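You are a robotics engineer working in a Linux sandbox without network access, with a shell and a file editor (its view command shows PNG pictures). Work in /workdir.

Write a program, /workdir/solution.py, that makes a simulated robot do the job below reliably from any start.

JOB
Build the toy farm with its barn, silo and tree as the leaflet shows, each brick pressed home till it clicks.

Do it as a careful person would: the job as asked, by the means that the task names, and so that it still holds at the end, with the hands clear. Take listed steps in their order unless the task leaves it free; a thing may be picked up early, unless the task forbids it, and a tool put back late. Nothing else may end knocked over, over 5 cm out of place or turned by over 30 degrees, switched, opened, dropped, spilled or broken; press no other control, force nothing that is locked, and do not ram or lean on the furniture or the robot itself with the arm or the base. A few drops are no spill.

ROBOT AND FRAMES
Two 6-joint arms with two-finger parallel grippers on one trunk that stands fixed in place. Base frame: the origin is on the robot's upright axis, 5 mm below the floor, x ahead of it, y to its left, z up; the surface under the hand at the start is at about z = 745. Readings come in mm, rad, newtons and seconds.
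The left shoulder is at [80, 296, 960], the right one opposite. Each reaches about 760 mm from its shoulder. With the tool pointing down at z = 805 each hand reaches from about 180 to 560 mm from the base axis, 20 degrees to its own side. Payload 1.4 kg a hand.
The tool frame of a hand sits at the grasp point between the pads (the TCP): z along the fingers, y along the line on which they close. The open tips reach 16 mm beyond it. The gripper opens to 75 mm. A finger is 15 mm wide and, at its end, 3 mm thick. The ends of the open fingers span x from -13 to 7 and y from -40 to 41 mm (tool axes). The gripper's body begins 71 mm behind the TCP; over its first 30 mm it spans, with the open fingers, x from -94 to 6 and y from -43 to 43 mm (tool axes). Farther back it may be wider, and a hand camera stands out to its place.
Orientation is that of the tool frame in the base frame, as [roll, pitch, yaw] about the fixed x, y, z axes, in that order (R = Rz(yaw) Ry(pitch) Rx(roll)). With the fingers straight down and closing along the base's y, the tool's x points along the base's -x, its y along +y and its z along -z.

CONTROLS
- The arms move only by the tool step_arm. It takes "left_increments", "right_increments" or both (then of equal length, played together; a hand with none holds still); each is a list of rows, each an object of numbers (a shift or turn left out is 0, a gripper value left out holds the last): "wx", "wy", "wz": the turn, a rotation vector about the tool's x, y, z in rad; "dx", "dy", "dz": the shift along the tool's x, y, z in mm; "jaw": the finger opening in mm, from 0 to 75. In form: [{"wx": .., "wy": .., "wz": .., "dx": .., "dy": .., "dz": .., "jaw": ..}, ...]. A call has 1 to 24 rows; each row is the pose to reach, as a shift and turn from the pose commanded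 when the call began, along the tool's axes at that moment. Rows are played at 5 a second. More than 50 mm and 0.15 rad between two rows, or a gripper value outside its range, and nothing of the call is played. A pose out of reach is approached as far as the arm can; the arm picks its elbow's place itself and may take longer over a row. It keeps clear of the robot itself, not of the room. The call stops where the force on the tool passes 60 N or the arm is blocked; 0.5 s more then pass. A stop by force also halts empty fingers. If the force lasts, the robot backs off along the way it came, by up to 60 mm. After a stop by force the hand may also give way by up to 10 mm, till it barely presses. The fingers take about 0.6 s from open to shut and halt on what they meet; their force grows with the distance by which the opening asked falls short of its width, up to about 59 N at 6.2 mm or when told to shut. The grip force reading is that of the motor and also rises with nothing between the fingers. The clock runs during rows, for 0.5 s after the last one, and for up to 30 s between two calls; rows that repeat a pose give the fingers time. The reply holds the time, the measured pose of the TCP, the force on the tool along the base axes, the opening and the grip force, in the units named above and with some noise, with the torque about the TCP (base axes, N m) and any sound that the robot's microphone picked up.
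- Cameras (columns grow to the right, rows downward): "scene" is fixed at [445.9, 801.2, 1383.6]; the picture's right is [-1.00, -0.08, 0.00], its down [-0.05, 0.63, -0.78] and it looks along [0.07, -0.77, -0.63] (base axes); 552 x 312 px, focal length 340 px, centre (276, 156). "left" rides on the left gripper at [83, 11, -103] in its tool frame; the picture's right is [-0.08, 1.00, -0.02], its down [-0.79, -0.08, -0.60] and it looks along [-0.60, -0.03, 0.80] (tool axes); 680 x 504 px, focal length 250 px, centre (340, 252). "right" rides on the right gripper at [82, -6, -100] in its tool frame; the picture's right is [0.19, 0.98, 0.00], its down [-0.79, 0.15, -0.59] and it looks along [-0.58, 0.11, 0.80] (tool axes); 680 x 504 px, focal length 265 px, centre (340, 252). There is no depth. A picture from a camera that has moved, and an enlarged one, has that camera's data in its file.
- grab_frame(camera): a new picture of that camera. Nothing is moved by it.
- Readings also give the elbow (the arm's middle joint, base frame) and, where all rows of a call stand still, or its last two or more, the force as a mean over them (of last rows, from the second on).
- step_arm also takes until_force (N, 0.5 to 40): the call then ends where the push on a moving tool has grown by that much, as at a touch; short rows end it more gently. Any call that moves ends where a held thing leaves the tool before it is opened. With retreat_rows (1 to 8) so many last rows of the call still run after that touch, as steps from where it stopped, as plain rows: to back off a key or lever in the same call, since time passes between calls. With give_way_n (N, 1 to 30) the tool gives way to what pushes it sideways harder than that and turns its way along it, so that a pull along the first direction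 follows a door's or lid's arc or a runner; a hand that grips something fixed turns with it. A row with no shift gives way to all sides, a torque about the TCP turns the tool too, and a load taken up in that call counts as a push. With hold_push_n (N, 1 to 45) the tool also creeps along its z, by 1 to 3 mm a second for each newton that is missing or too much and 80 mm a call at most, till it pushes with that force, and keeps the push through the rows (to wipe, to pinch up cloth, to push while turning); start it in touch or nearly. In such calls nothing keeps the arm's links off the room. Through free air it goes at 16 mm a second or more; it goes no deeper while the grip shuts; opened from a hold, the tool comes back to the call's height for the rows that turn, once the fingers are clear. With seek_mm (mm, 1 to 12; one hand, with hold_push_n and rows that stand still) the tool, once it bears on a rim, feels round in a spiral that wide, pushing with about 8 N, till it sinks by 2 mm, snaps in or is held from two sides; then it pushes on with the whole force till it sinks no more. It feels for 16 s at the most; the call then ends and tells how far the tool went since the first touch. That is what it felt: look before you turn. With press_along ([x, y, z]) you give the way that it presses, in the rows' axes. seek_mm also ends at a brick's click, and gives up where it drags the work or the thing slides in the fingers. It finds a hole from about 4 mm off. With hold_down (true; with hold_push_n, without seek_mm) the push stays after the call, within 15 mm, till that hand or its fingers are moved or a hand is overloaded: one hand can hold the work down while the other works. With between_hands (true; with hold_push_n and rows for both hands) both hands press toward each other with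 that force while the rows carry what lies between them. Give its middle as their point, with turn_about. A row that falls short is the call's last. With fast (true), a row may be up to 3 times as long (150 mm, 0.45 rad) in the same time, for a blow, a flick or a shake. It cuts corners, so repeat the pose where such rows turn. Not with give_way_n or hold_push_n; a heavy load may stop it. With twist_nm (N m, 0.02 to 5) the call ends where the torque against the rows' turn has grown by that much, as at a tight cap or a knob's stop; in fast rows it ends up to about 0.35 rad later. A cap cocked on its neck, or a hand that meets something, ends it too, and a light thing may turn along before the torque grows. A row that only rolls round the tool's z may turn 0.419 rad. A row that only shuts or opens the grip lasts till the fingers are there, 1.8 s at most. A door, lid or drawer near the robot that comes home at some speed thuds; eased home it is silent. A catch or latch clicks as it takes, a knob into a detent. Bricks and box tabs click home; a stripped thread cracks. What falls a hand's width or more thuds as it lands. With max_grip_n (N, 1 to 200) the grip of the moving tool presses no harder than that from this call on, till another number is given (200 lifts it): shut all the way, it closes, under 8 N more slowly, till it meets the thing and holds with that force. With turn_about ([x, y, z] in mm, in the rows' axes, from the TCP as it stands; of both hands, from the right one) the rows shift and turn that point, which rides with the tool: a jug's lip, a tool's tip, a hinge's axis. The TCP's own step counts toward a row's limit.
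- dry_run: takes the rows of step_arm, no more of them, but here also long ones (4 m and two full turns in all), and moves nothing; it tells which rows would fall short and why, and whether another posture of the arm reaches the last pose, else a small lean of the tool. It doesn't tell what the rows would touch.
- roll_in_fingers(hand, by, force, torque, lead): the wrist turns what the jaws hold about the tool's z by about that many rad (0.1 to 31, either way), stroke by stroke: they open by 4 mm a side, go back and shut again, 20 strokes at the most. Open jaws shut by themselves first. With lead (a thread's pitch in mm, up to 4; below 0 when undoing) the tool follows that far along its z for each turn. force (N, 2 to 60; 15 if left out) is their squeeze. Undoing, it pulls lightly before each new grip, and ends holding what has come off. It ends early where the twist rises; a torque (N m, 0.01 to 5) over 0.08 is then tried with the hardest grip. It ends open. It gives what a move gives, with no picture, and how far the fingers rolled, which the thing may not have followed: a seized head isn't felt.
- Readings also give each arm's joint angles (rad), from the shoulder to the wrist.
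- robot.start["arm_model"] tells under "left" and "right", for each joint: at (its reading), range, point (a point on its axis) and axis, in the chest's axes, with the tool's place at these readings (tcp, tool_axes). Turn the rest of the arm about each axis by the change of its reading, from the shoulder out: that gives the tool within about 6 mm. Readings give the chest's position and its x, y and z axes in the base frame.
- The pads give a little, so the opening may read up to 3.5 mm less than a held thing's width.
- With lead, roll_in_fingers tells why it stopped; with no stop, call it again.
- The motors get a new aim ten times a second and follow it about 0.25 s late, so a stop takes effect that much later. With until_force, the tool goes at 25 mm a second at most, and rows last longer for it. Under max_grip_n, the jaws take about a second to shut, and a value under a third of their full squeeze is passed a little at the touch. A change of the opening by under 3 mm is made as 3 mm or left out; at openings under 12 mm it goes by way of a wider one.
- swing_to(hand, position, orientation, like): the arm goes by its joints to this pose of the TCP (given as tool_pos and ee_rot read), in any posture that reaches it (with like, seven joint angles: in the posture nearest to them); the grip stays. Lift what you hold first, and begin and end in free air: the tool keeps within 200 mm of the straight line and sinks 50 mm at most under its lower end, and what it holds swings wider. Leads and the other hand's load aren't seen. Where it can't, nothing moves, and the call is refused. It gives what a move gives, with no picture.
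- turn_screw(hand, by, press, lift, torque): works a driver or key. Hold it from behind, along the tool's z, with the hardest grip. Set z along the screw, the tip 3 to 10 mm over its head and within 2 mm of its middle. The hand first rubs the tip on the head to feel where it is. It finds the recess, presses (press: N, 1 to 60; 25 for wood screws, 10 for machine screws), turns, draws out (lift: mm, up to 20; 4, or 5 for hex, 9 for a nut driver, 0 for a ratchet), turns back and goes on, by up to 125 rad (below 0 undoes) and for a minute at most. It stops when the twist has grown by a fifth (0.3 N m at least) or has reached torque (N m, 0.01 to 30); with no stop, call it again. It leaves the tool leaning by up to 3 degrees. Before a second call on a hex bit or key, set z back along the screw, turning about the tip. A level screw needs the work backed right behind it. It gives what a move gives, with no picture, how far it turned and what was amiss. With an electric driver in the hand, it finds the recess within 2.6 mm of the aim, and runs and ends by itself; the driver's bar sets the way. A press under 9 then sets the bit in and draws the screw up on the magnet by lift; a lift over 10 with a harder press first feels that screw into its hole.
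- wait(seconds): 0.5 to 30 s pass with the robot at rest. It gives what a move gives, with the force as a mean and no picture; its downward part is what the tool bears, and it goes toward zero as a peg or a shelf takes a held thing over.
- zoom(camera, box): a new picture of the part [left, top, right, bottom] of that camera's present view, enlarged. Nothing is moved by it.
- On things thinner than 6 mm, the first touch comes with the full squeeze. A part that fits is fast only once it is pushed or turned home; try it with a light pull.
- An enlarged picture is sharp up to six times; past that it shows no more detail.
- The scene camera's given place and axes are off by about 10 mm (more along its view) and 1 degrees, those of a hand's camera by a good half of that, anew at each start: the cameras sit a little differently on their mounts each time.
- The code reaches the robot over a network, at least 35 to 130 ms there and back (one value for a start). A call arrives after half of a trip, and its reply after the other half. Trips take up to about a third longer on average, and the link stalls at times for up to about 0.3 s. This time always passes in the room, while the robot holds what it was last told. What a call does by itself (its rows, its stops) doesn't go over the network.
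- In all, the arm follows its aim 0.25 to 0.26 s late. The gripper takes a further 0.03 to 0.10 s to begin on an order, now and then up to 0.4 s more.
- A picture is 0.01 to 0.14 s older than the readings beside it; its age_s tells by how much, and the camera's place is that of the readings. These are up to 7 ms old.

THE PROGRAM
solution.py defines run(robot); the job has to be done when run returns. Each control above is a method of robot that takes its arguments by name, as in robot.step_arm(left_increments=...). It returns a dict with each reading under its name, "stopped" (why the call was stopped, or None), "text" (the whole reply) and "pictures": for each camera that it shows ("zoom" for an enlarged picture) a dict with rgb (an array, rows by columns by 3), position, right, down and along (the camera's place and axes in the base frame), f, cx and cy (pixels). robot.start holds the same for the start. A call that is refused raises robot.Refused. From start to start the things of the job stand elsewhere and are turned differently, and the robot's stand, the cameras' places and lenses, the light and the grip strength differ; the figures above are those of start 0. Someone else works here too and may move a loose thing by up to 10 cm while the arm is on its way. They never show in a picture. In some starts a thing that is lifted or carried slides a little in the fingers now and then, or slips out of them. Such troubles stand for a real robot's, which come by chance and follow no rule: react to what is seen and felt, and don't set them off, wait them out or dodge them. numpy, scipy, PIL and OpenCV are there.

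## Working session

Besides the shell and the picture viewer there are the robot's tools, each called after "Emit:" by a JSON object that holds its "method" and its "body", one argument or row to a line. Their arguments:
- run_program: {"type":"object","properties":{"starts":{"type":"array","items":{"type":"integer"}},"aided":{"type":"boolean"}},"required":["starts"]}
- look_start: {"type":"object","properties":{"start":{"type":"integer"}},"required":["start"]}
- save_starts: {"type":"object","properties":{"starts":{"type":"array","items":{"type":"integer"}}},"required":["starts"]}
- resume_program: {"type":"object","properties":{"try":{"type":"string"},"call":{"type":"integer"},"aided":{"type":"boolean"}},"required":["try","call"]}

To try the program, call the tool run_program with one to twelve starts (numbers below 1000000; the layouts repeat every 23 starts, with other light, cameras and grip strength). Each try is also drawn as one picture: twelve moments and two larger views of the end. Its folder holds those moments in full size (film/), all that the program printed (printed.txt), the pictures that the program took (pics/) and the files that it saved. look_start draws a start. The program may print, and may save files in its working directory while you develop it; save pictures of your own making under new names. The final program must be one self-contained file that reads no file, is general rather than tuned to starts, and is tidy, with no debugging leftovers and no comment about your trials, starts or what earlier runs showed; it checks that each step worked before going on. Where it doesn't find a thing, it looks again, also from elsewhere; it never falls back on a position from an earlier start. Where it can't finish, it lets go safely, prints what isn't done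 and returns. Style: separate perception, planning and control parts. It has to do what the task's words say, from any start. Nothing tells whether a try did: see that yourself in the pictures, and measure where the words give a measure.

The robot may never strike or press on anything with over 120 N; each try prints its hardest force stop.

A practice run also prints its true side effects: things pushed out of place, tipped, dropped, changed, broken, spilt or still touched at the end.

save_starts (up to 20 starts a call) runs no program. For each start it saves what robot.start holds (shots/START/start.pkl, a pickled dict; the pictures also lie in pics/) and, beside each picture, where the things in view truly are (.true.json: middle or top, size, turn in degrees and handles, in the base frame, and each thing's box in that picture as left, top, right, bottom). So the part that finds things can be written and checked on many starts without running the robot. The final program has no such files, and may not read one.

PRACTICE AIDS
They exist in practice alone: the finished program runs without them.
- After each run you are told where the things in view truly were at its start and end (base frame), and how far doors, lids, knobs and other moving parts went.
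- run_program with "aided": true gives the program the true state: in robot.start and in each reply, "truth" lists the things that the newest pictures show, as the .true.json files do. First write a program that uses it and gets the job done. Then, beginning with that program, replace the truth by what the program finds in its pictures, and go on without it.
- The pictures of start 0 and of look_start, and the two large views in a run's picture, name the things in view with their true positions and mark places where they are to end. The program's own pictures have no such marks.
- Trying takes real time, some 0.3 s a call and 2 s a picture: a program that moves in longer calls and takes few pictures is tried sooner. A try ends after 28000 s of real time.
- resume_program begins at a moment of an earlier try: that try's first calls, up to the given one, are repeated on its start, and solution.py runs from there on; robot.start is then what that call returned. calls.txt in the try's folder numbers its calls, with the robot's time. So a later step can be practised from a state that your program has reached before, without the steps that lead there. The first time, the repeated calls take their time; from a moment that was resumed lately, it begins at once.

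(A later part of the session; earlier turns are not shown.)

```bash
cd /workdir && cat src/37_strays.py src/40_calibration.py
```

```text
# ======================================================================================
# Perception: finding a piece that has fallen, however it lies
# ======================================================================================

LOOSE = np.array([20, 20, 20, 0.5, 0.5, 0.5])
AS_IT_LAY = np.array([20, 20, 20, 0.3 * DEG, 0.3 * DEG, 0.3 * DEG])
LEANS = np.array([0, 20, 45, 68, 90, 115, 140, 160, 180]) * DEG


def tone(colours):
    """Colours in a measure in which light and shade count for little."""
    return np.log(colours + 15) @ np.array([[0.12, 1, 0], [0.12, -1, 1], [0.12, 0, -1]], np.float32)


def tone_gap(tones, samples):
    """How far tones are from the nearest sample; with no samples, a middling way."""
    return np.min([norm(tones - sample) for sample in samples] or [0.25], 0)


def patches(likeness, shape, scale):
    """The pixels of the patches of about a shape's size that stand out in a map of likeness, the clearest first."""
    size = (16 + shape.radius) * scale / 4
    small = cv2.resize((2 * likeness - 0.8).clip(0), None, fx=0.25, fy=0.25, interpolation=cv2.INTER_AREA)
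    strength = cv2.GaussianBlur(small, (0, 0), size / 4) - cv2.GaussianBlur(small, (0, 0), 0.8 * size)
    peaks = (strength > 0.17) & (strength == cv2.dilate(strength, np.ones((int(size) + 1,) * 2)))
    return np.argwhere(peaks)[np.argsort(-strength[peaks]), ::-1] * 4 + 1.5


def attitudes(shape):
    """Turns spread over all the ways in which a piece can lie or lean."""
    period = 0.1 if shape is ROUND else shape.period - 0.1
    for lean in LEANS:
        level = np.sin(lean) < 0.1
        for spin in np.arange(0, 0.1 if level else period, np.pi / 2):
            for yaw in np.arange(0, period if level else 6.2, 15 * DEG):
                yield rotation(UP * yaw) @ rotation([0, lean, 0]) @ rotation(UP * (-yaw if shape is ROUND else spin))


def distinct(tries, count):
    """The best few of some pairs of merit and pose that differ from each other."""
    kept = []
    for merit, frame in sorted(tries, key=lambda entry: -entry[0]):
        if len(kept) < count and all(norm(pose_gap(frame, other) / LOOSE) > 0.55 for _, other in kept):
            kept.append((merit, frame))
    return kept


def find_fallen(view, likeness, shape, pixel, levels, shown, unrest):
    """The pose of a shape that fits the patch of its colour at a pixel, or None.

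    It may rest on any of the levels. `shown` tells which points other things do not hide, and
    `unrest` by how many mm a pose floats over them or cuts into them.
    """
    model, centre = MODELS[shape], pose(None, UP * shape.top / 2)
    ground = view.on_level(pixel[None], min(levels))[0]
    sight, rough = unit(ground - view.eye), view.shrunk(0.8 / view.pixels_per_mm(ground))
    likeness = cv2.resize(likeness, rough.clear.shape[::-1], interpolation=cv2.INTER_AREA)
    rough.field *= (4 * cv2.dilate(likeness, np.ones((5, 5))) - 1).clip(0, 1)[..., None]

    def filled(place):
        inside = rough.region(apply(place, shape.outline)) & (rough.clear > 0)
        return (likeness[inside] - 0.5).clip(-0.25, 0.25).sum() / (rough.pixels_per_mm(ground) * 1.4 * shape.radius) ** 2

    def coarse(frame, reach=2):
        edges = edges_from(rough, model, frame @ inverse(centre))
        place, merit = slide_to_edges(rough, edges[edges[:, 6] == 0], frame @ inverse(centre), reach)
        return merit + filled(place), place @ centre

    def fine(frame):
        place = refit(view, model, frame @ inverse(centre), LOOSE, 2, (0,), (0,), shown).place
        edges, pixels, normals = view.trace(edges_from(view, model, place, shown), place)
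        lengths = norm(np.cross(edges[:, 3:6], sight @ place[:3, :3]))
        evidence = lengths @ (view.agreement(edges, pixels, normals) - 0.35) / (5 * shape.radius)
        return evidence + filled(place) - 0.03 * max(unrest(place) - 2, 0), place @ centre

    def around(frame, step):
        turns = [frame @ pose(rotation(axis * step * DEG)) for axis in np.vstack([np.eye(3), -np.eye(3)])]
        return turns + [shifted(frame, sight * depth) for depth in (-step, step)]

    tries = []
    for level, turn in itertools.product(levels, attitudes(shape)):
        under = ((centre[:3, 3] - shape.outline) @ turn[2]).max()
        tries.append(coarse(pose(turn, view.on_level(pixel[None], level + under)[0]), 0.6 * shape.radius))
    for step, count in ((8, 40), (5, 30), (3, 30)):
        tries = [distinct([entry] + [coarse(frame) for frame in around(entry[1], step)], 1)[0] for entry in distinct(tries, count)]
    spins = np.arange(0, 90, 18 if shape is ROUND else 90) * DEG
    alike = [pose(rotation([flip, 0, 0]) @ rotation(UP * spin)) for flip in (0, np.pi) for spin in spins]
    tries = [fine(frame @ turn) for _, frame in distinct(tries, 20) for turn in alike]
    for _ in range(2):
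        tries += [fine(frame) for _, best in distinct(tries, 3) for frame in around(best, 12) + list(best @ alike)]
    place = distinct(tries, 1)[0][1] @ inverse(centre)
    edges = edges_from(view, model, place, shown)
    fit = rate(view, edges, place)
    in_view = fit.share * len(edges) / len(edges_from(view, model, place))
    SHOW('  fallen', fit.outline, fit.studs, 'in view', in_view, 'filled', filled(place), 'unrest', unrest(place), 'lean', lean_of(place) / DEG, place[:3, 3])  #DBG
    DBG('fit', kind=[kind for kind in SHAPES if SHAPES[kind] is shape][0], place=place, expected=place, stage='stray')  #DBG
    return place if fit.outline > 0.6 and in_view > 0.6 and filled(place) > 0.05 and unrest(place) < 5 else None


# ======================================================================================
# Perception: where the hands truly are
# ======================================================================================

# What an arm's readings miss, a row each: the pose of its foot, the zeros of its joints,
# their backlash, their sag, and the pose of the hand. First as expected, then its spread.
USUAL_ERRORS = np.array([[0, 0, 0, 0, -14, 0], [0, 3, -3, 0, 0, 0], [2.1, 0.5, 0, 0, 0.7, 0.5],
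                         [0, 6, 5, 8, 11, 0], [0] * 6]) / 1000
ERROR_SPREAD = np.array([[15, 10, 4, 0.006, 0.008, 0], [0.012, 0.009, 0.009, 0.05, 0.05, 0.05], [0.0006] * 6,
                         [0, 0.004, 0.006, 0.006, 0.006, 0], [1, 1, 1.5, 0.007, 0.007, 0.01]])
# The foot's error shows as turns of the joints, which grow no larger than this as the arm stretches.
LARGEST_FOOT_TURN = 0.15
# However the hand is turned, in this posture its TCP lies within a few mm of where it is read.
MID_REACH, MID_REACH_SPREAD = np.array([0, 0.45, 1.65, 1.0, 1.55, 0]), 3.0
USUAL_TABLE = 745.0
# How sure a sighting is of a thing's place, of its lean and of its heading.
PLATE_NOISE = np.array([0.6] * 3 + [0.003] * 4)
PIECE_NOISE = np.array([np.inf, np.inf, 1.5] + [np.inf] * 4)


class Calibration:
    """Turns an arm's joint readings into the true grip frame, and back."""

    def __init__(self, linkage):
        self.linkage, self.errors = linkage, USUAL_ERRORS.copy()

    def true_angles(self, angles, errors=None):
        """How far the joints are really turned at some readings, apart from backlash."""
        foot, zeros, _, sag, _ = self.errors if errors is None else errors
        turns = np.linalg.inv(self.linkage.levers(angles, self.linkage.foot)) @ foot
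        angles = angles + zeros + turns / np.maximum(1, np.abs(turns).max(-1, keepdims=True) / LARGEST_FOOT_TURN)
        return angles + sag * self.linkage.loads(angles)

    def grip(self, angles, slack=0.0, errors=None):
        """`slack` tells for each joint, from -1 to 1, which way it last turned."""
        _, _, backlash, _, hand = self.errors if errors is None else errors
        return self.linkage.forward(self.true_angles(angles, errors) - backlash * slack) @ twist_pose(hand)

    def reach(self, grips):
        """Rough readings for grip frames, and about how many mm of reach each has to spare."""
        true, spare = self.linkage.backward(grips @ inverse(twist_pose(self.errors[4])))
        angles = true - self.errors[1]
        return angles, np.minimum(spare, self.linkage.leeway(angles))

    def angles(self, grips, present=None, slack=None):
        """The readings for grip frames. From present readings, backlash is taken up too."""
        _, zeros, backlash, _, _ = self.errors
        angles = rough = self.reach(grips)[0]
        for _ in range(8):
            angles = angles + rough + zeros - self.true_angles(angles)
        if present is not None:
            wanted = ((angles - present + backlash * slack) / 0.001).clip(-1, 1) ** 3
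            angles = angles + backlash * (slack * (1 - np.abs(wanted)) + wanted)
        return angles

    def levers(self, angles):
        """How the true grip frame moves for each joint: a column of shift and turn per rad, in base axes."""
        here, *moved = self.grip(angles + 1e-5 * np.eye(7, 6, -1))
        return np.array([pose_gap(here, grip) for grip in moved]).T / 1e-5


class Surveyor:
    """Learns the arms' errors from sightings of things that lie level on the table.

    A stay is a time during which the base plate is not moved, so that all its sightings must agree.
    """

    def __init__(self, calibrations):
        self.calibrations, self.base = calibrations, flat_pose(0, 0, USUAL_TABLE, -np.pi / 2)
        self.start_afresh()

    def start_afresh(self):
        self.sightings, self.cost, self.stay = [], 0.0, 0
        self.plate_at_rest = self.surprised = False
        self._adopt(np.zeros(len(self.calibrations) * ERROR_SPREAD.size))

    def plate_may_have_moved(self, by=0.0):
        self.plate_at_rest, self.base = False, shifted(self.base, by)

    def add_plate(self, arm, seen):
        """Takes in the plate's pose as seen from an arm's grip frame. Tells whether it could be believed."""
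        if not (self.plate_at_rest and self._add(arm, seen, self.stay, PLATE_NOISE)):
            self.surprised |= self.plate_at_rest
            if not any(self._add(arm, seen, self.stay + 1, doubt * PLATE_NOISE) for doubt in (1, 3)):
                return False
            self.stay, self.plate_at_rest = self.stay + 1, True
        place = arm.grip @ seen
        self.base = flat_pose(*place[:2, 3], self.base[2, 3], yaw_of(place))
        return True

    def add_piece(self, arm, seen):
        self._add(arm, seen, 0, PIECE_NOISE)

    @staticmethod
    def _errors(deviations):
        return USUAL_ERRORS + ERROR_SPREAD * deviations.reshape(-1, *ERROR_SPREAD.shape)

    def _adopt(self, deviations):
        self.deviations = deviations
        for calibration, errors in zip(self.calibrations, self._errors(deviations)):
            calibration.errors = errors

    def _add(self, arm, seen, stay, noise):
        """Fits the errors to all sightings and a new one, and keeps it unless it disagrees with them."""
        sightings = self.sightings + [(arm.calibration, arm.angles - arm.flex, arm.slack, seen, stay, noise)]
        owners, angles, slacks, seens, stays, noises = map(np.array, zip(*sightings))
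        together = stays[:, None] == stays

        def compare(deviations):
            places, oddities = seens.copy(), [deviations]
            for calibration, errors in zip(self.calibrations, self._errors(deviations)):
                own = owners == calibration
                grips = calibration.grip(np.vstack([MID_REACH, angles[own]]), np.vstack([np.zeros(6), slacks[own]]), errors)
                places[own] = grips[1:] @ seens[own]
                oddities.append(((grips[0] - calibration.linkage.forward(MID_REACH)) @ TO_TOOL)[:3, 3] / MID_REACH_SPREAD)
            found = np.c_[places[:, :3, 3], places[:, :2, 2], places[:, :2, 0]]
            agreed = together @ found / together.sum(1)[:, None]
            agreed[:, 2:5] = np.average(found[:, 2], weights=noises[:, 2] ** -2), 0, 0
            return np.concatenate([*(found - agreed) / noises, *oddities]), agreed[0, 2]

        fit = least_squares(lambda deviations: compare(deviations)[0], self.deviations, method="lm", ftol=1e-3)
        if stay: SHOW('  sighting', 2 * (fit.cost - self.cost), stay)  #DBG
        if fit.cost > self.cost + 15:
            return False
        self.sightings, self.cost = sightings, fit.cost
        self.base = raised(self.base, compare(fit.x)[1] - self.base[2, 3])
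        self._adopt(fit.x)
        return True
```

```bash
cd /workdir && cat src/45_scene.py src/50_control.py
```

```text
# ======================================================================================
# Perception: what lies where
# ======================================================================================


@dataclass(eq=False)
class Piece:
    """A loose piece, where it was last seen, and how light it looked against the table each time.

    A stray is one that does not stand upright on the table.
    """
    kind: str
    place: np.ndarray
    lightness: list
    confirmed: bool = False
    stray: bool = False

    @property
    def shape(self):
        return SHAPES[self.kind]

    @property
    def middle(self):
        return apply(self.place, UP * self.shape.height / 2)


def looks(kind):
    """White and grey rounds can only be told apart side by side."""
    return "white round" if kind == "grey round" else kind


def lightness_of(top, sides, table):
    return np.log((top + 5).sum() * (sides + 5).sum() ** 2) / 3 - np.log((table + 5).sum())


def name_piece(shape, colours):
    """The kind that a form and its colours make, or None if the set has no such piece."""
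    top, sides, table = (colour + 5 for colour in colours)
    red, green, blue = np.log(top * sides) / 2
    warmth, table_warmth = red - blue, np.log(table[0] / table[2])
    if shape is ROUND:
        brown = lightness_of(*colours) + 0.1 * table_warmth - warmth < -0.68
        return "blue round" if warmth < -0.2 else "brown round" if brown else "white round"
    if shape is SQUARE:
        return "green brick" if green > red else "yellow brick" if green - blue > red - green else None
    kind, right = {WALL: ("red brick", red - green > 0.25), BEAM: ("green beam", green > red),
                   SLOPE: ("grey slope", -0.2 < red - green < 0.4), LOFT: ("white plate", warmth < 0.6),
                   TILE: ("white tile", top.min() > table.min() * 1.2 and warmth < 0.6)}[shape]
    return kind if right else None


class Ear:
    """Counts the joints between pieces that have yet to click. A click closes one, and a pop opens one again."""

    def __init__(self):
        self.open_joints, self.clicked = 0, False

    def count(self, change):
        self.open_joints = max(0, self.open_joints + change)

    def note(self, sound):
        self.count(1 if sound == "pop" else -1)
        self.clicked |= sound == "click"

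    def listen(self, text):
        for sound in re.findall(r"\b(click|pop)\b", text.lower()):
            self.note(sound)


class Scene:
    """The base plate with what is built on it, the loose pieces, and where pieces went missing or a hand had trouble."""

    def __init__(self, calibrations):
        self.surveyor = Surveyor(calibrations)
        self.pieces, self.lost_at, self.mishaps, self.last_piece = [], [], [], None
        self.base, self.ground = None, np.empty((0, 2))
        self.tones, self.table_colour = {looks(kind): [] for kind in SHAPES}, np.full(3, 128.0)
        self.set_built([])

    @property
    def table(self):
        return self.surveyor.base[2, 3]

    @property
    def to_build(self):
        return [step for step in DESIGN if step not in self.built]

    def set_built(self, steps):
        parts = [(step.shape, step.seat) for step in steps]
        self.built, self.farm = steps, Model([(BASE, pose())] + parts)
        self.buildings = Model(parts) if parts else None

    def unbuild_last(self, offset):
        """Counts the last piece as a loose one again; it lies at an offset from its seat, or is lost."""
        piece, seat = self.last_piece, self.base @ self.built[-1].seat
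        self.set_built(self.built[:-1])
        piece.place = seat if offset is None else seat @ offset
        self.pieces.append(piece)
        if offset is None:
            self.forget(piece)

    def fit_built(self, view, step):
        """How a piece of the farm really sits, in a view in which the plate has been found."""
        others = Model([(BASE, pose())] + [(other.shape, other.seat) for other in self.built if other is not step])

        def shown(points):
            return ~others.hides(*(apply(inverse(self.base), part) for part in (points, view.eye)))

        return refit(view, MODELS[step.shape], self.base @ step.seat, [0.3, 0.3, 3, DEG, DEG, DEG], 6, shown=shown)

    def behind_farm(self, points, eye, studs=True):
        return self.farm.hides(*(apply(inverse(self.base), part) for part in (points, eye)), studs, slack=-0.7)

    def shown_in(self, view):
        return lambda points: ~self.behind_farm(points, view.eye)

    def stock(self, kind):
        """The known pieces that look like a kind, and how many more they are than the design still needs."""
        pieces = [piece for piece in self.pieces if piece.kind == looks(kind)]
        return pieces, len(pieces) - sum(looks(step.kind) == looks(kind) for step in self.to_build)

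    def missing(self):
        return [kind for kind in self.tones if self.stock(kind)[1] < 0]

    def candidates(self, kind):
        """The pieces of a kind. White and grey differ little, so the darkest pale round counts as the grey one."""
        pieces = sorted(self.stock(kind)[0], key=lambda piece: np.mean(piece.lightness))
        return {"grey round": pieces[:1], "white round": pieces[1:]}.get(kind, pieces)

    def sight_base(self, arm, view, learn=True, guess=None):
        """Looks for the base plate in a view, first where it was. Tells whether it was found."""
        fit = None
        if self.base is not None:
            guess = self.surveyor.base if guess is None else guess
            fit = refit(view, self.farm, guess, FREE, 5, (0,), (0,))
            if fit.score < 0.8:
                wider = refit(view, self.farm, guess, FREE, 9, np.arange(-6, 7, 1.5) * DEG, (0, -5, 5))
                fit = max(fit, wider, key=lambda option: option.score)
            fit = on_right_studs(view, self.farm, fit)
        if fit is None or fit.studs < 0.45 or fit.outline < 0.45 or fit.share < 0.12:
            SHOW('  base refit weak', fit and (fit.outline, fit.studs, fit.share))  #DBG
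            fit = find_base(view, self.farm, self.surveyor.base)
        if fit is None:
            return False
        DBG('base', place=fit.place, outline=fit.outline, studs=fit.studs, share=fit.share, built=len(self.built))  #DBG
        seen = inverse(arm.grip) @ fit.place
        if learn and not self.surveyor.add_plate(arm, seen):
            return False
        view.camera = arm.grip @ arm.mount
        self.base = arm.grip @ seen
        return True

    def sight_load(self, arm, view):
        """Finds how the piece sits in the fingers, then leaves it and the hand out of the view."""
        load, shape = arm.load, arm.load.piece.shape
        fit = find_held(view, shape, arm.grip, arm.opening, load.in_hand, self.shown_in(view))
        DBG('fit', kind=load.piece.kind, place=fit.place, expected=arm.carried, stage='hand')  #DBG
        SHOW('  in hand', fit.outline, fit.studs, TW(inverse(arm.grip) @ fit.place @ inverse(load.in_hand)))  #DBG
        if fit.score > 0.35:
            load.in_hand = inverse(arm.grip) @ fit.place
        view.cover(apply(arm.carried, shape.outline))
        view.cover_hand(arm.grip, arm.opening)
        return fit.score > 0.35

    def sight_piece(self, arm, view, piece):
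        """Finds a known piece in a close view, and learns from its height. Tells whether it is there."""
        spread, turns = (AS_IT_LAY, (0,)) if piece.stray else (NEAR_TABLE, SMALL_TURNS)
        fit = refit(view, MODELS[piece.shape], piece.place, spread, 6, turns, shown=self.shown_in(view))
        DBG('fit', kind=piece.kind, place=fit.place, expected=piece.place, stage='low')  #DBG
        SHOW('  close look', fit.outline, fit.studs, TW(pose_gap(piece.place, fit.place)), 'z', fit.place[2, 3] - self.table)  #DBG
        if max(fit.score, fit.outline * piece.stray - 0.1) < 0.4:
            self.forget(piece)
            return False
        seen = inverse(arm.grip) @ fit.place
        if not piece.stray:
            self.surveyor.add_piece(arm, seen)
        piece.place = arm.grip @ seen
        return True

    def sight_pieces(self, view):
        """Brings the list of the pieces that stand on the table up to date with a view."""
        view = view.without([apply(self.base @ seat, shape.outline) for shape, seat in self.farm.parts])
        unseen = list(self.pieces)
        for shape, fit in find_shapes(view, self.table):
            colours = colours_of(view, shape, fit.place)
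            kind = name_piece(shape, colours)
            DBG('colour', kind=kind, place=fit.place, colours=colours, form=(shape.columns, shape.rows, shape.form))  #DBG
            near = [piece for piece in unseen if norm(piece.middle[:2] - fit.place[:2, 3]) < 20]
            unseen = [piece for piece in unseen if piece not in near]
            if not kind or not in_full_view(view, shape, fit.place) or any(piece.stray for piece in near):
                continue
            found = next((piece for piece in near if piece.kind == kind), None)
            if not found:
                found = Piece(kind, fit.place, [])
                SHOW('  new', found.kind, found.middle, yaw_of(found.place) / DEG, fit.outline, fit.studs, [p.kind for p in near])  #DBG
                self.pieces = [piece for piece in self.pieces if piece not in near] + [found]
            found.place = fit.place
            found.lightness.append(lightness_of(*colours))
            self.tones[kind] = self.tones[kind][-10:] + list(tone(np.array(colours[:2])) - tone(colours[2]))
        for piece in unseen:
            if not piece.stray and in_full_view(view, piece.shape, piece.place):
                fit = refit(view, MODELS[piece.shape], piece.place, ON_TABLE, 8)
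                if convincing(piece.shape, fit):
                    piece.place = fit.place
                else:
                    SHOW('  gone', piece.kind, piece.middle, fit.outline, fit.studs)  #DBG
                    self.forget(piece)

    def likeness(self, view, kind):
        """For each pixel, from 0 to 1, how much more it looks like a kind of piece than like what should be there."""
        clear = view.clear > 0
        plate = view.region(apply(self.base, BASE.outline), 1) & clear
        table = np.median(view.image[clear & ~plate], 0) if (clear & ~plate).mean() > 0.1 else self.table_colour
        tones = tone(view.image) - tone(table)
        strange = tone_gap(tones, tone(np.outer((1, 0.8, 0.64), table)) - tone(table))
        things = [(step.kind, self.base @ step.seat) for step in self.built] + [(piece.kind, piece.place) for piece in self.pieces]
        regions = [(view.region(apply(place, SHAPES[name].outline), 1), self.tones[looks(name)]) for name, place in things]
        for region, samples in regions + ([(plate, [np.median(tones[plate], 0)])] if plate.any() else []):
            strange[region] = np.minimum(strange[region], tone_gap(tones[region], samples))
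        self.table_colour = table
        return (clear * strange / (strange + tone_gap(tones, self.tones[kind]) + 1e-6)).astype(np.float32)

    def leads(self, view, kind):
        """The points of the table in front of which a view shows the likeliest patches of a kind's colour."""
        scale = view.pixels_per_mm(view.on_level(np.array([view.clear.shape[::-1]]) / 2, self.table)[0])
        points = view.on_level(patches(self.likeness(view, kind), SHAPES[kind], scale), self.table)
        steep = norm(points[:, :2] - view.eye[:2]) < 1.6 * (view.eye[2] - self.table)
        return points[steep & (inside_by(self.ground, points) > -150)][:2]

    def sight_stray(self, view, kind, point):
        """Looks for a piece that lies in any way, on the table or on the farm, in the line of sight to a point."""
        shape, pixel = SHAPES[kind], view.project(point)
        tops = [(apply(self.base @ seat, UP * part.top), part.radius + 15) for part, seat in self.farm.parts]
        levels = {round(top[2]) for top, reach in tops if norm(view.on_level(pixel[None], top[2] + 10) - top - 10 * UP) < reach}

        def unrest(place):
            points = apply(place, np.vstack([shape.skin, shape.studs]))
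            over = min(points[:, 2].min() - self.table, self.farm.distance(apply(inverse(self.base), points)).min())
            return max(-over, min(over, abs(self.clearance(points, np.full(len(points), -2)))))

        place = find_fallen(view, self.likeness(view, kind), shape, pixel, [self.table, *levels], self.shown_in(view), unrest)
        if place is not None:
            stray = lean_of(place) > 3 * DEG or place[2, 3] > self.table + 3
            self.pieces.append(Piece(kind, place, [lightness_of(*colours_of(view, shape, place))], stray=stray))

    def forget(self, piece):
        self.pieces.remove(piece)
        self.lost_at.append(piece.middle)

    def mark_ground(self):
        """Remembers that the table reaches at least as far as the things that lie on it."""
        feet = [apply(piece.place, piece.shape.corners) for piece in self.pieces] + [apply(self.base, BASE.corners)]
        points = np.vstack([self.ground] + [foot[:, :2] for foot in feet])
        self.ground = points[ConvexHull(points).vertices]

    def clearance(self, points, margins, ignore=()):
        """By how much the points keep more than their margins from the farm and the loose pieces, up to 20 mm."""
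        least = 20.0
        things = [(MODELS[piece.shape], piece.place, 2.0) for piece in self.pieces if piece not in ignore]
        farm = self.buildings if BASE in ignore else self.farm
        if self.base is not None and farm:
            things.append((farm, self.base, 0.0))
        for model, place, doubt in things:
            local = apply(inverse(place), points)
            near = np.maximum(model.low - local, local - model.high).max(1) - margins - doubt < least
            if near.any():
                least = min(least, (model.distance(local[near]) - margins[near]).min() - doubt)
        return least


# ======================================================================================
# Control
# ======================================================================================

JOINT_STIFFNESS = np.array([80e3, 80e3, 80e3, 10e3, 10e3, 10e3])
# The links bend too, which the readings do not show.
LINK_STIFFNESS = np.array([1000e3, 1000e3, 770e3, 260e3, 100e3, 100e3])
LONGEST_LEAD = 0.225
JOINT_FRICTION = np.array([4.5, 17, 6.5, 6.5, 6, 7]) / 1000
FINE_JOINTS = [1, 3, 4, 5]
SHOULDER = np.eye(6)[1]
WRIST_LEVERS = np.array([0, 0, 0, 260, 195])
READING_NOISE = np.array([0.15] * 3 + [1.5e-3] * 3 + [0.7e-3] * 6)
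ROW_SHIFT, ROW_TURN, CALL_ROWS = 48.0, 0.145, 24
FULLY_OPEN = 75.0


class Setback(Exception):
    """A step did not work, but may be tried again."""


class BaseMoved(Setback):
    def __init__(self):
        super().__init__("the base plate is not where it was")


class Defeat(Exception):
    """The job cannot be finished."""


@dataclass
class Load:
    """A piece between the fingers, the grasp that took it, its pose in the grip frame, and the step it is for."""
    piece: Piece
    grasp: "Grasp"
    in_hand: np.ndarray
    step: Step = None
    tries: int = 0
    on_studs: bool = False


class Arm:
    """One arm with its hand and camera.

    The joints are springs with friction, so each is sent past its goal by the friction that
    the readings have shown, and by the bend that a wanted force needs.
    """

    def __init__(self, robot, side, ear):
        self.robot, self.side, self.ear = robot, side, ear
        self.linkage = Linkage(robot.start, side)
        self.calibration = Calibration(self.linkage)
        self.friction = JOINT_FRICTION.copy()
        self.droop, self.slack, self.flex = np.zeros((3, 6))
        self.angles = self.load = None
        self._read(robot.start)
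        self.lens = robot.start["pictures"][side]
        camera = pose(np.stack([self.lens[axis] for axis in ("right", "down", "along")], 1), self.lens["position"])
        self.mount = twist_pose(pose_twist(inverse(self.linkage.forward(self.angles)) @ camera))
        self.relax()

    @property
    def grip(self):
        return self.calibration.grip(self.angles - self.flex, self.slack)

    @property
    def carried(self):
        """The pose of the piece in the hand."""
        return self.grip @ self.load.in_hand

    @property
    def empty(self):
        return self.opening < 1.5

    def _call(self, control, **arguments):
        try:
            reply = getattr(self.robot, control)(**arguments)
        except self.robot.Refused as refusal:
            raise Setback(f"the {self.side} arm was refused: {refusal}") from refusal
        self.ear.listen(reply["text"])
        return reply

    def _read(self, reply):
        def reading(name):
            return np.array(reply[f"{self.side}_{name}"], float)

        coarse = reading("joint angles")[JOINTS]
        grip = pose(Rotation.from_euler("xyz", reading("ee_rot")).as_matrix(), reading("tool_pos")) @ inverse(TO_TOOL)
        levers = np.vstack([self.linkage.levers(coarse), np.eye(6)]) / READING_NOISE[:, None]
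        missed = np.r_[pose_gap(self.linkage.forward(coarse), grip), np.zeros(6)] / READING_NOISE
        angles = coarse + np.linalg.lstsq(levers, missed, rcond=None)[0]
        if self.angles is not None:
            self.slack = (self.slack + (angles - self.angles) / 0.002).clip(-1, 1)
        self.angles, self.opening, self.force = angles, float(reading("opening")), reading("ft_force")

    def relax(self):
        """Makes the pose in which the arm stands its commanded pose."""
        self.aim, self.flex = self.angles - self.flex + self.droop, np.zeros(6)
        tool = self.linkage.forward(self.aim) @ TO_TOOL
        for _ in range(3):
            reply = self._call("swing_to", hand=self.side, position=tool[:3, 3].tolist(),
                               orientation=Rotation.from_matrix(tool[:3, :3]).as_euler("xyz").tolist())
            self._read(reply)
            if not reply["stopped"]:
                break

    def _in_rows(self, start, end):
        """The way between two sets of angles, in steps that each fit into a row."""
        for count in itertools.count(2):
            path = np.linspace(start, end, count)
            tools = self.linkage.forward(path) @ TO_TOOL
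            gaps = np.array([pose_gap(*pair) for pair in zip(tools, tools[1:])])
            if norm(gaps[:, :3]).max() < ROW_SHIFT and norm(gaps[:, 3:]).max() < ROW_TURN:
                return list(path[1:])

    def _play(self, aims, jaw=None, jaw_row=0):
        """Sends the joints through a list of commanded angles."""
        path = [self.aim]
        for aim in self.linkage.within_limits(aims):
            path += self._in_rows(path[-1], aim)
        for first in range(0, len(path) - 1, CALL_ROWS):
            part = np.array(path[first:first + CALL_ROWS + 1])
            origin, *tools = self.linkage.forward(part) @ TO_TOOL
            rows = [dict(zip(("dx", "dy", "dz", "wx", "wy", "wz"), pose_twist(inverse(origin) @ tool).tolist()))
                    for tool in tools]
            if jaw is not None:
                rows[jaw_row]["jaw"] = float(jaw)
            reply = self._call("step_arm", **{f"{self.side}_increments": rows})
            self._read(reply)
            self.aim = part[-1]
            if reply["stopped"] or "out of reach" in reply["text"]:
                self.relax()
                raise Setback(f"the {self.side} arm did not get there: {reply['stopped'] or 'out of reach'}")

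    def follow(self, path, jaw=None, decided=False):
        """Moves through joint angles in free air, and learns from how the joints come to rest."""
        steps = np.diff(np.vstack([self.angles, path]), axis=0)
        senses = np.sign(steps) if decided else (steps / 0.002).clip(-1, 1)
        before = self.angles
        self._play(path + self.droop + self.friction * senses, jaw)
        sense = np.where(decided & (senses[-1] == 0), np.sign(self.angles - before), senses[-1])
        telling = (np.abs(sense) == 1) & ((self.angles - before) * sense > 0.002)
        surprise = telling * (self.aim - self.angles - self.droop - self.friction * sense).clip(-0.008, 0.008)
        self.droop = self.droop + 0.25 * surprise
        self.friction = (self.friction + 0.12 * surprise * sense).clip(0.5 * JOINT_FRICTION, 2 * JOINT_FRICTION)

    def line_to(self, grip, stride=15.0):
        """Joint angles along the straight way to a grip frame, slowing toward its end."""
        start = self.grip
        gap = pose_gap(start, grip)
        count = int(max(norm(gap[:3]) / stride, norm(gap[3:]) / 0.1)) + 1
        shares = 1 - np.linspace(1, 0, count + 1)[1:] ** 1.4
        grips = [pose(rotation(gap[3:] * share) @ start[:3, :3], start[:3, 3] + gap[:3] * share) for share in shares]
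        return self.calibration.angles(np.array(grips), self.angles, self.slack)

    def move(self, grip, jaw=None):
        self.follow(self.line_to(grip), jaw)

    def settle(self, grip, level, upright, tries=6):
        """Moves until the readings are within so many mm of a grip frame, sideways and in height."""
        for _ in range(tries):
            gap = pose_gap(self.grip, grip)
            SHOW('    settle', TW(gap), self.friction * 1000, self.droop * 1000)  #DBG
            if norm(gap[:2]) < level and abs(gap[2]) < upright and norm(gap[3:]) < level * DEG:
                break
            self.move(grip)

    def _effects(self, point):
        """For each joint, how a point of the hand shifts and how the hand's heading turns, per rad."""
        levers = self.calibration.levers(self.angles)
        return np.c_[levers[:3].T + np.cross(levers[3:].T, self.grip[:3, :3] @ point), levers[5]]

    def _to_land(self, grip, point):
        """The turns of the shoulder and the wrist that bring a point of the hand, and its heading, to a grip frame."""
        wanted = np.r_[apply(grip, point) - apply(self.grip, point), pose_gap(self.grip, grip)[5]]
        turns = np.zeros(6)
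        turns[FINE_JOINTS] = np.linalg.solve(self._effects(point)[FINE_JOINTS].T, wanted)
        return turns

    def slant(self, point):
        """How a point of the hand moves for each mm that the shoulder lowers it."""
        shift = SHOULDER @ self._effects(point)[:, :3]
        return shift / -shift[2]

    def line_up(self, grip, point, radius, within, tries=12):
        """Trims the wrist till the shoulder alone can land a load of some radius. Tells whether it already could.

        A joint that is left alone is held by its friction, so this is finer than any move of the whole arm.
        """
        urge = np.zeros(6)
        for count in range(tries):
            turns, before = self._to_land(grip, point), self.angles
            amiss = np.abs(turns) * np.r_[WRIST_LEVERS, radius] > within + 0.02 * count
            SHOW('    line up', np.round(turns * np.r_[0, 400, WRIST_LEVERS[2:], radius], 2).tolist(), self.angles * 1000 % 100, self.friction * 1000, self.droop * 1000)  #DBG
            if not amiss.any():
                break
            self.follow([before + (turns + urge * np.sign(turns)) * amiss], decided=True)
            urge = (urge + 0.0015) * amiss * (np.abs(self.angles - before) < 0.0006)
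        return count == 0

    def land(self, grip, point, force):
        """Lowers the hand onto what lies at a grip frame, and leans on it lightly. The wrist stays still if it can."""
        wrist = self._to_land(grip, point)
        wrist = wrist * (np.abs(wrist) * np.r_[WRIST_LEVERS, 0] > 0.6)
        turns = np.array([wrist + self._to_land(raised(grip, -depth), point) * SHOULDER for depth in (2.5, 4, 4, 4, 4)])
        torques = np.outer((0, 0, 0.4, 1, 1), self._torques(self.angles, apply(self.grip, point), force))
        self._lean(self.angles + turns, np.sign(turns), torques)

    def hop(self, height):
        """Lifts the hand a little by the shoulder alone."""
        self.follow([self.angles + self._to_land(raised(self.grip, height), np.zeros(3)) * SHOULDER])

    def _torques(self, angles, point, force):
        """The joints' torques that press down at a point with a force, or with as much as they can."""
        torques = -self.linkage.levers(self.calibration.true_angles(angles), point)[2]
        return torques * min(force, LONGEST_LEAD / np.abs(torques / JOINT_STIFFNESS).max())

    def _lean(self, path, senses, torques):
        flexes = torques / LINK_STIFFNESS
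        self.flex = flexes[-1]
        self._play(path + self.droop + self.friction * senses + flexes + torques / JOINT_STIFFNESS)

    def push(self, grips, forces, point):
        """Goes through grip frames and presses down with a force in each, at a point of the grip frame."""
        path = self.calibration.angles(np.array(grips), self.angles - self.flex, self.slack)
        torques = np.array([self._torques(angles, apply(grip, point), force)
                            for angles, grip, force in zip(path, grips, forces)])
        steps = np.diff(np.vstack([self.angles, path + torques / LINK_STIFFNESS]), axis=0)
        self._lean(path, (steps / 0.002).clip(-1, 1), torques)

    def _gently_to(self, aim):
        """Commanded angles that change the push by a few newtons a row."""
        return np.linspace(self.aim, aim, int(np.abs(aim - self.aim).max() / 0.03) + 2)[1:]

    def _at_rest(self):
        return self.angles - self.flex + self.droop - 0.5 * self.friction * (self.flex / 0.002).clip(-1, 1)

    def ease(self, jaw=None):
        """Takes all push off the joints, and sets the fingers."""
        rest, self.flex = self._at_rest(), np.zeros(6)
        self._play(self._gently_to(rest), jaw)

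    def release(self, jaw, point):
        """Opens the fingers just as the push at a point fades, so that they never pull at what they have pressed on."""
        free = self.angles - self.flex
        torques = self._torques(free, apply(self.grip, point), 7) * self.flex.any()
        flex = torques / LINK_STIFFNESS
        light = free + self.droop + flex + torques / JOINT_STIFFNESS - self.friction * (flex / 0.002).clip(-1, 1)
        rest, self.flex = self._at_rest(), np.zeros(6)
        self._play([*self._gently_to(light), light, rest], jaw, -1)

    def set_fingers(self, jaw):
        self._play([self.aim], jaw)

    def frame_around(self, points, border=14):
        """The part of the camera's picture that holds the points."""
        local = apply(inverse(self.grip @ self.mount), points)
        size = np.array(self.lens["rgb"].shape[1::-1])
        pixels = local[:, :2] / local[:, 2:].clip(20) * self.lens["f"] + [self.lens["cx"], self.lens["cy"]]
        low, high = (pixels.min(0) - border).clip(0, size), (pixels.max(0) + border).clip(0, size)
        half = size / 2 * np.clip(((high - low) / size).max(), 0.27, 0.8)
        middle = ((low + high) / 2).clip(half, size - half)
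        return np.r_[middle - half, middle + half]

    def take_picture(self, box):
        picture = self._call("zoom", camera=self.side, box=[float(edge) for edge in box])["pictures"]["zoom"]
        DBG('pic', side=self.side, pic=picture, q=self.angles, slack=self.slack, camera=self.grip @ self.mount, grip=self.grip, opening=self.opening)  #DBG
        return View(picture, self.grip @ self.mount)

    def look(self, points=None, box=None):
        """A view of some points, or of a part of the camera's picture, with the hand and its load left out."""
        view = self.take_picture(self.frame_around(points) if box is None else box)
        view.cover_hand(self.grip, self.opening)
        if self.load:
            view.cover(apply(self.carried, self.load.piece.shape.outline), 4)
        return view

    def find_mount(self):
        """Works out from the sight of the open fingers where the camera really sits on the hand."""
        self.ease(FULLY_OPEN)
        view = self.take_picture(self.frame_around(apply(self.grip, [[0, -75, -8], [0, 75, -8]])))
        view.camera = inverse(TO_TOOL) @ self.mount
        fit = find_fingers(view, self.opening)
        if fit.outline > 0.55:
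            self.mount = inverse(fit.place) @ view.camera
        DBG('mount', side=self.side, fit=fit.outline, place=fit.place, mount=self.mount)  #DBG
        return fit.outline > 0.55
```

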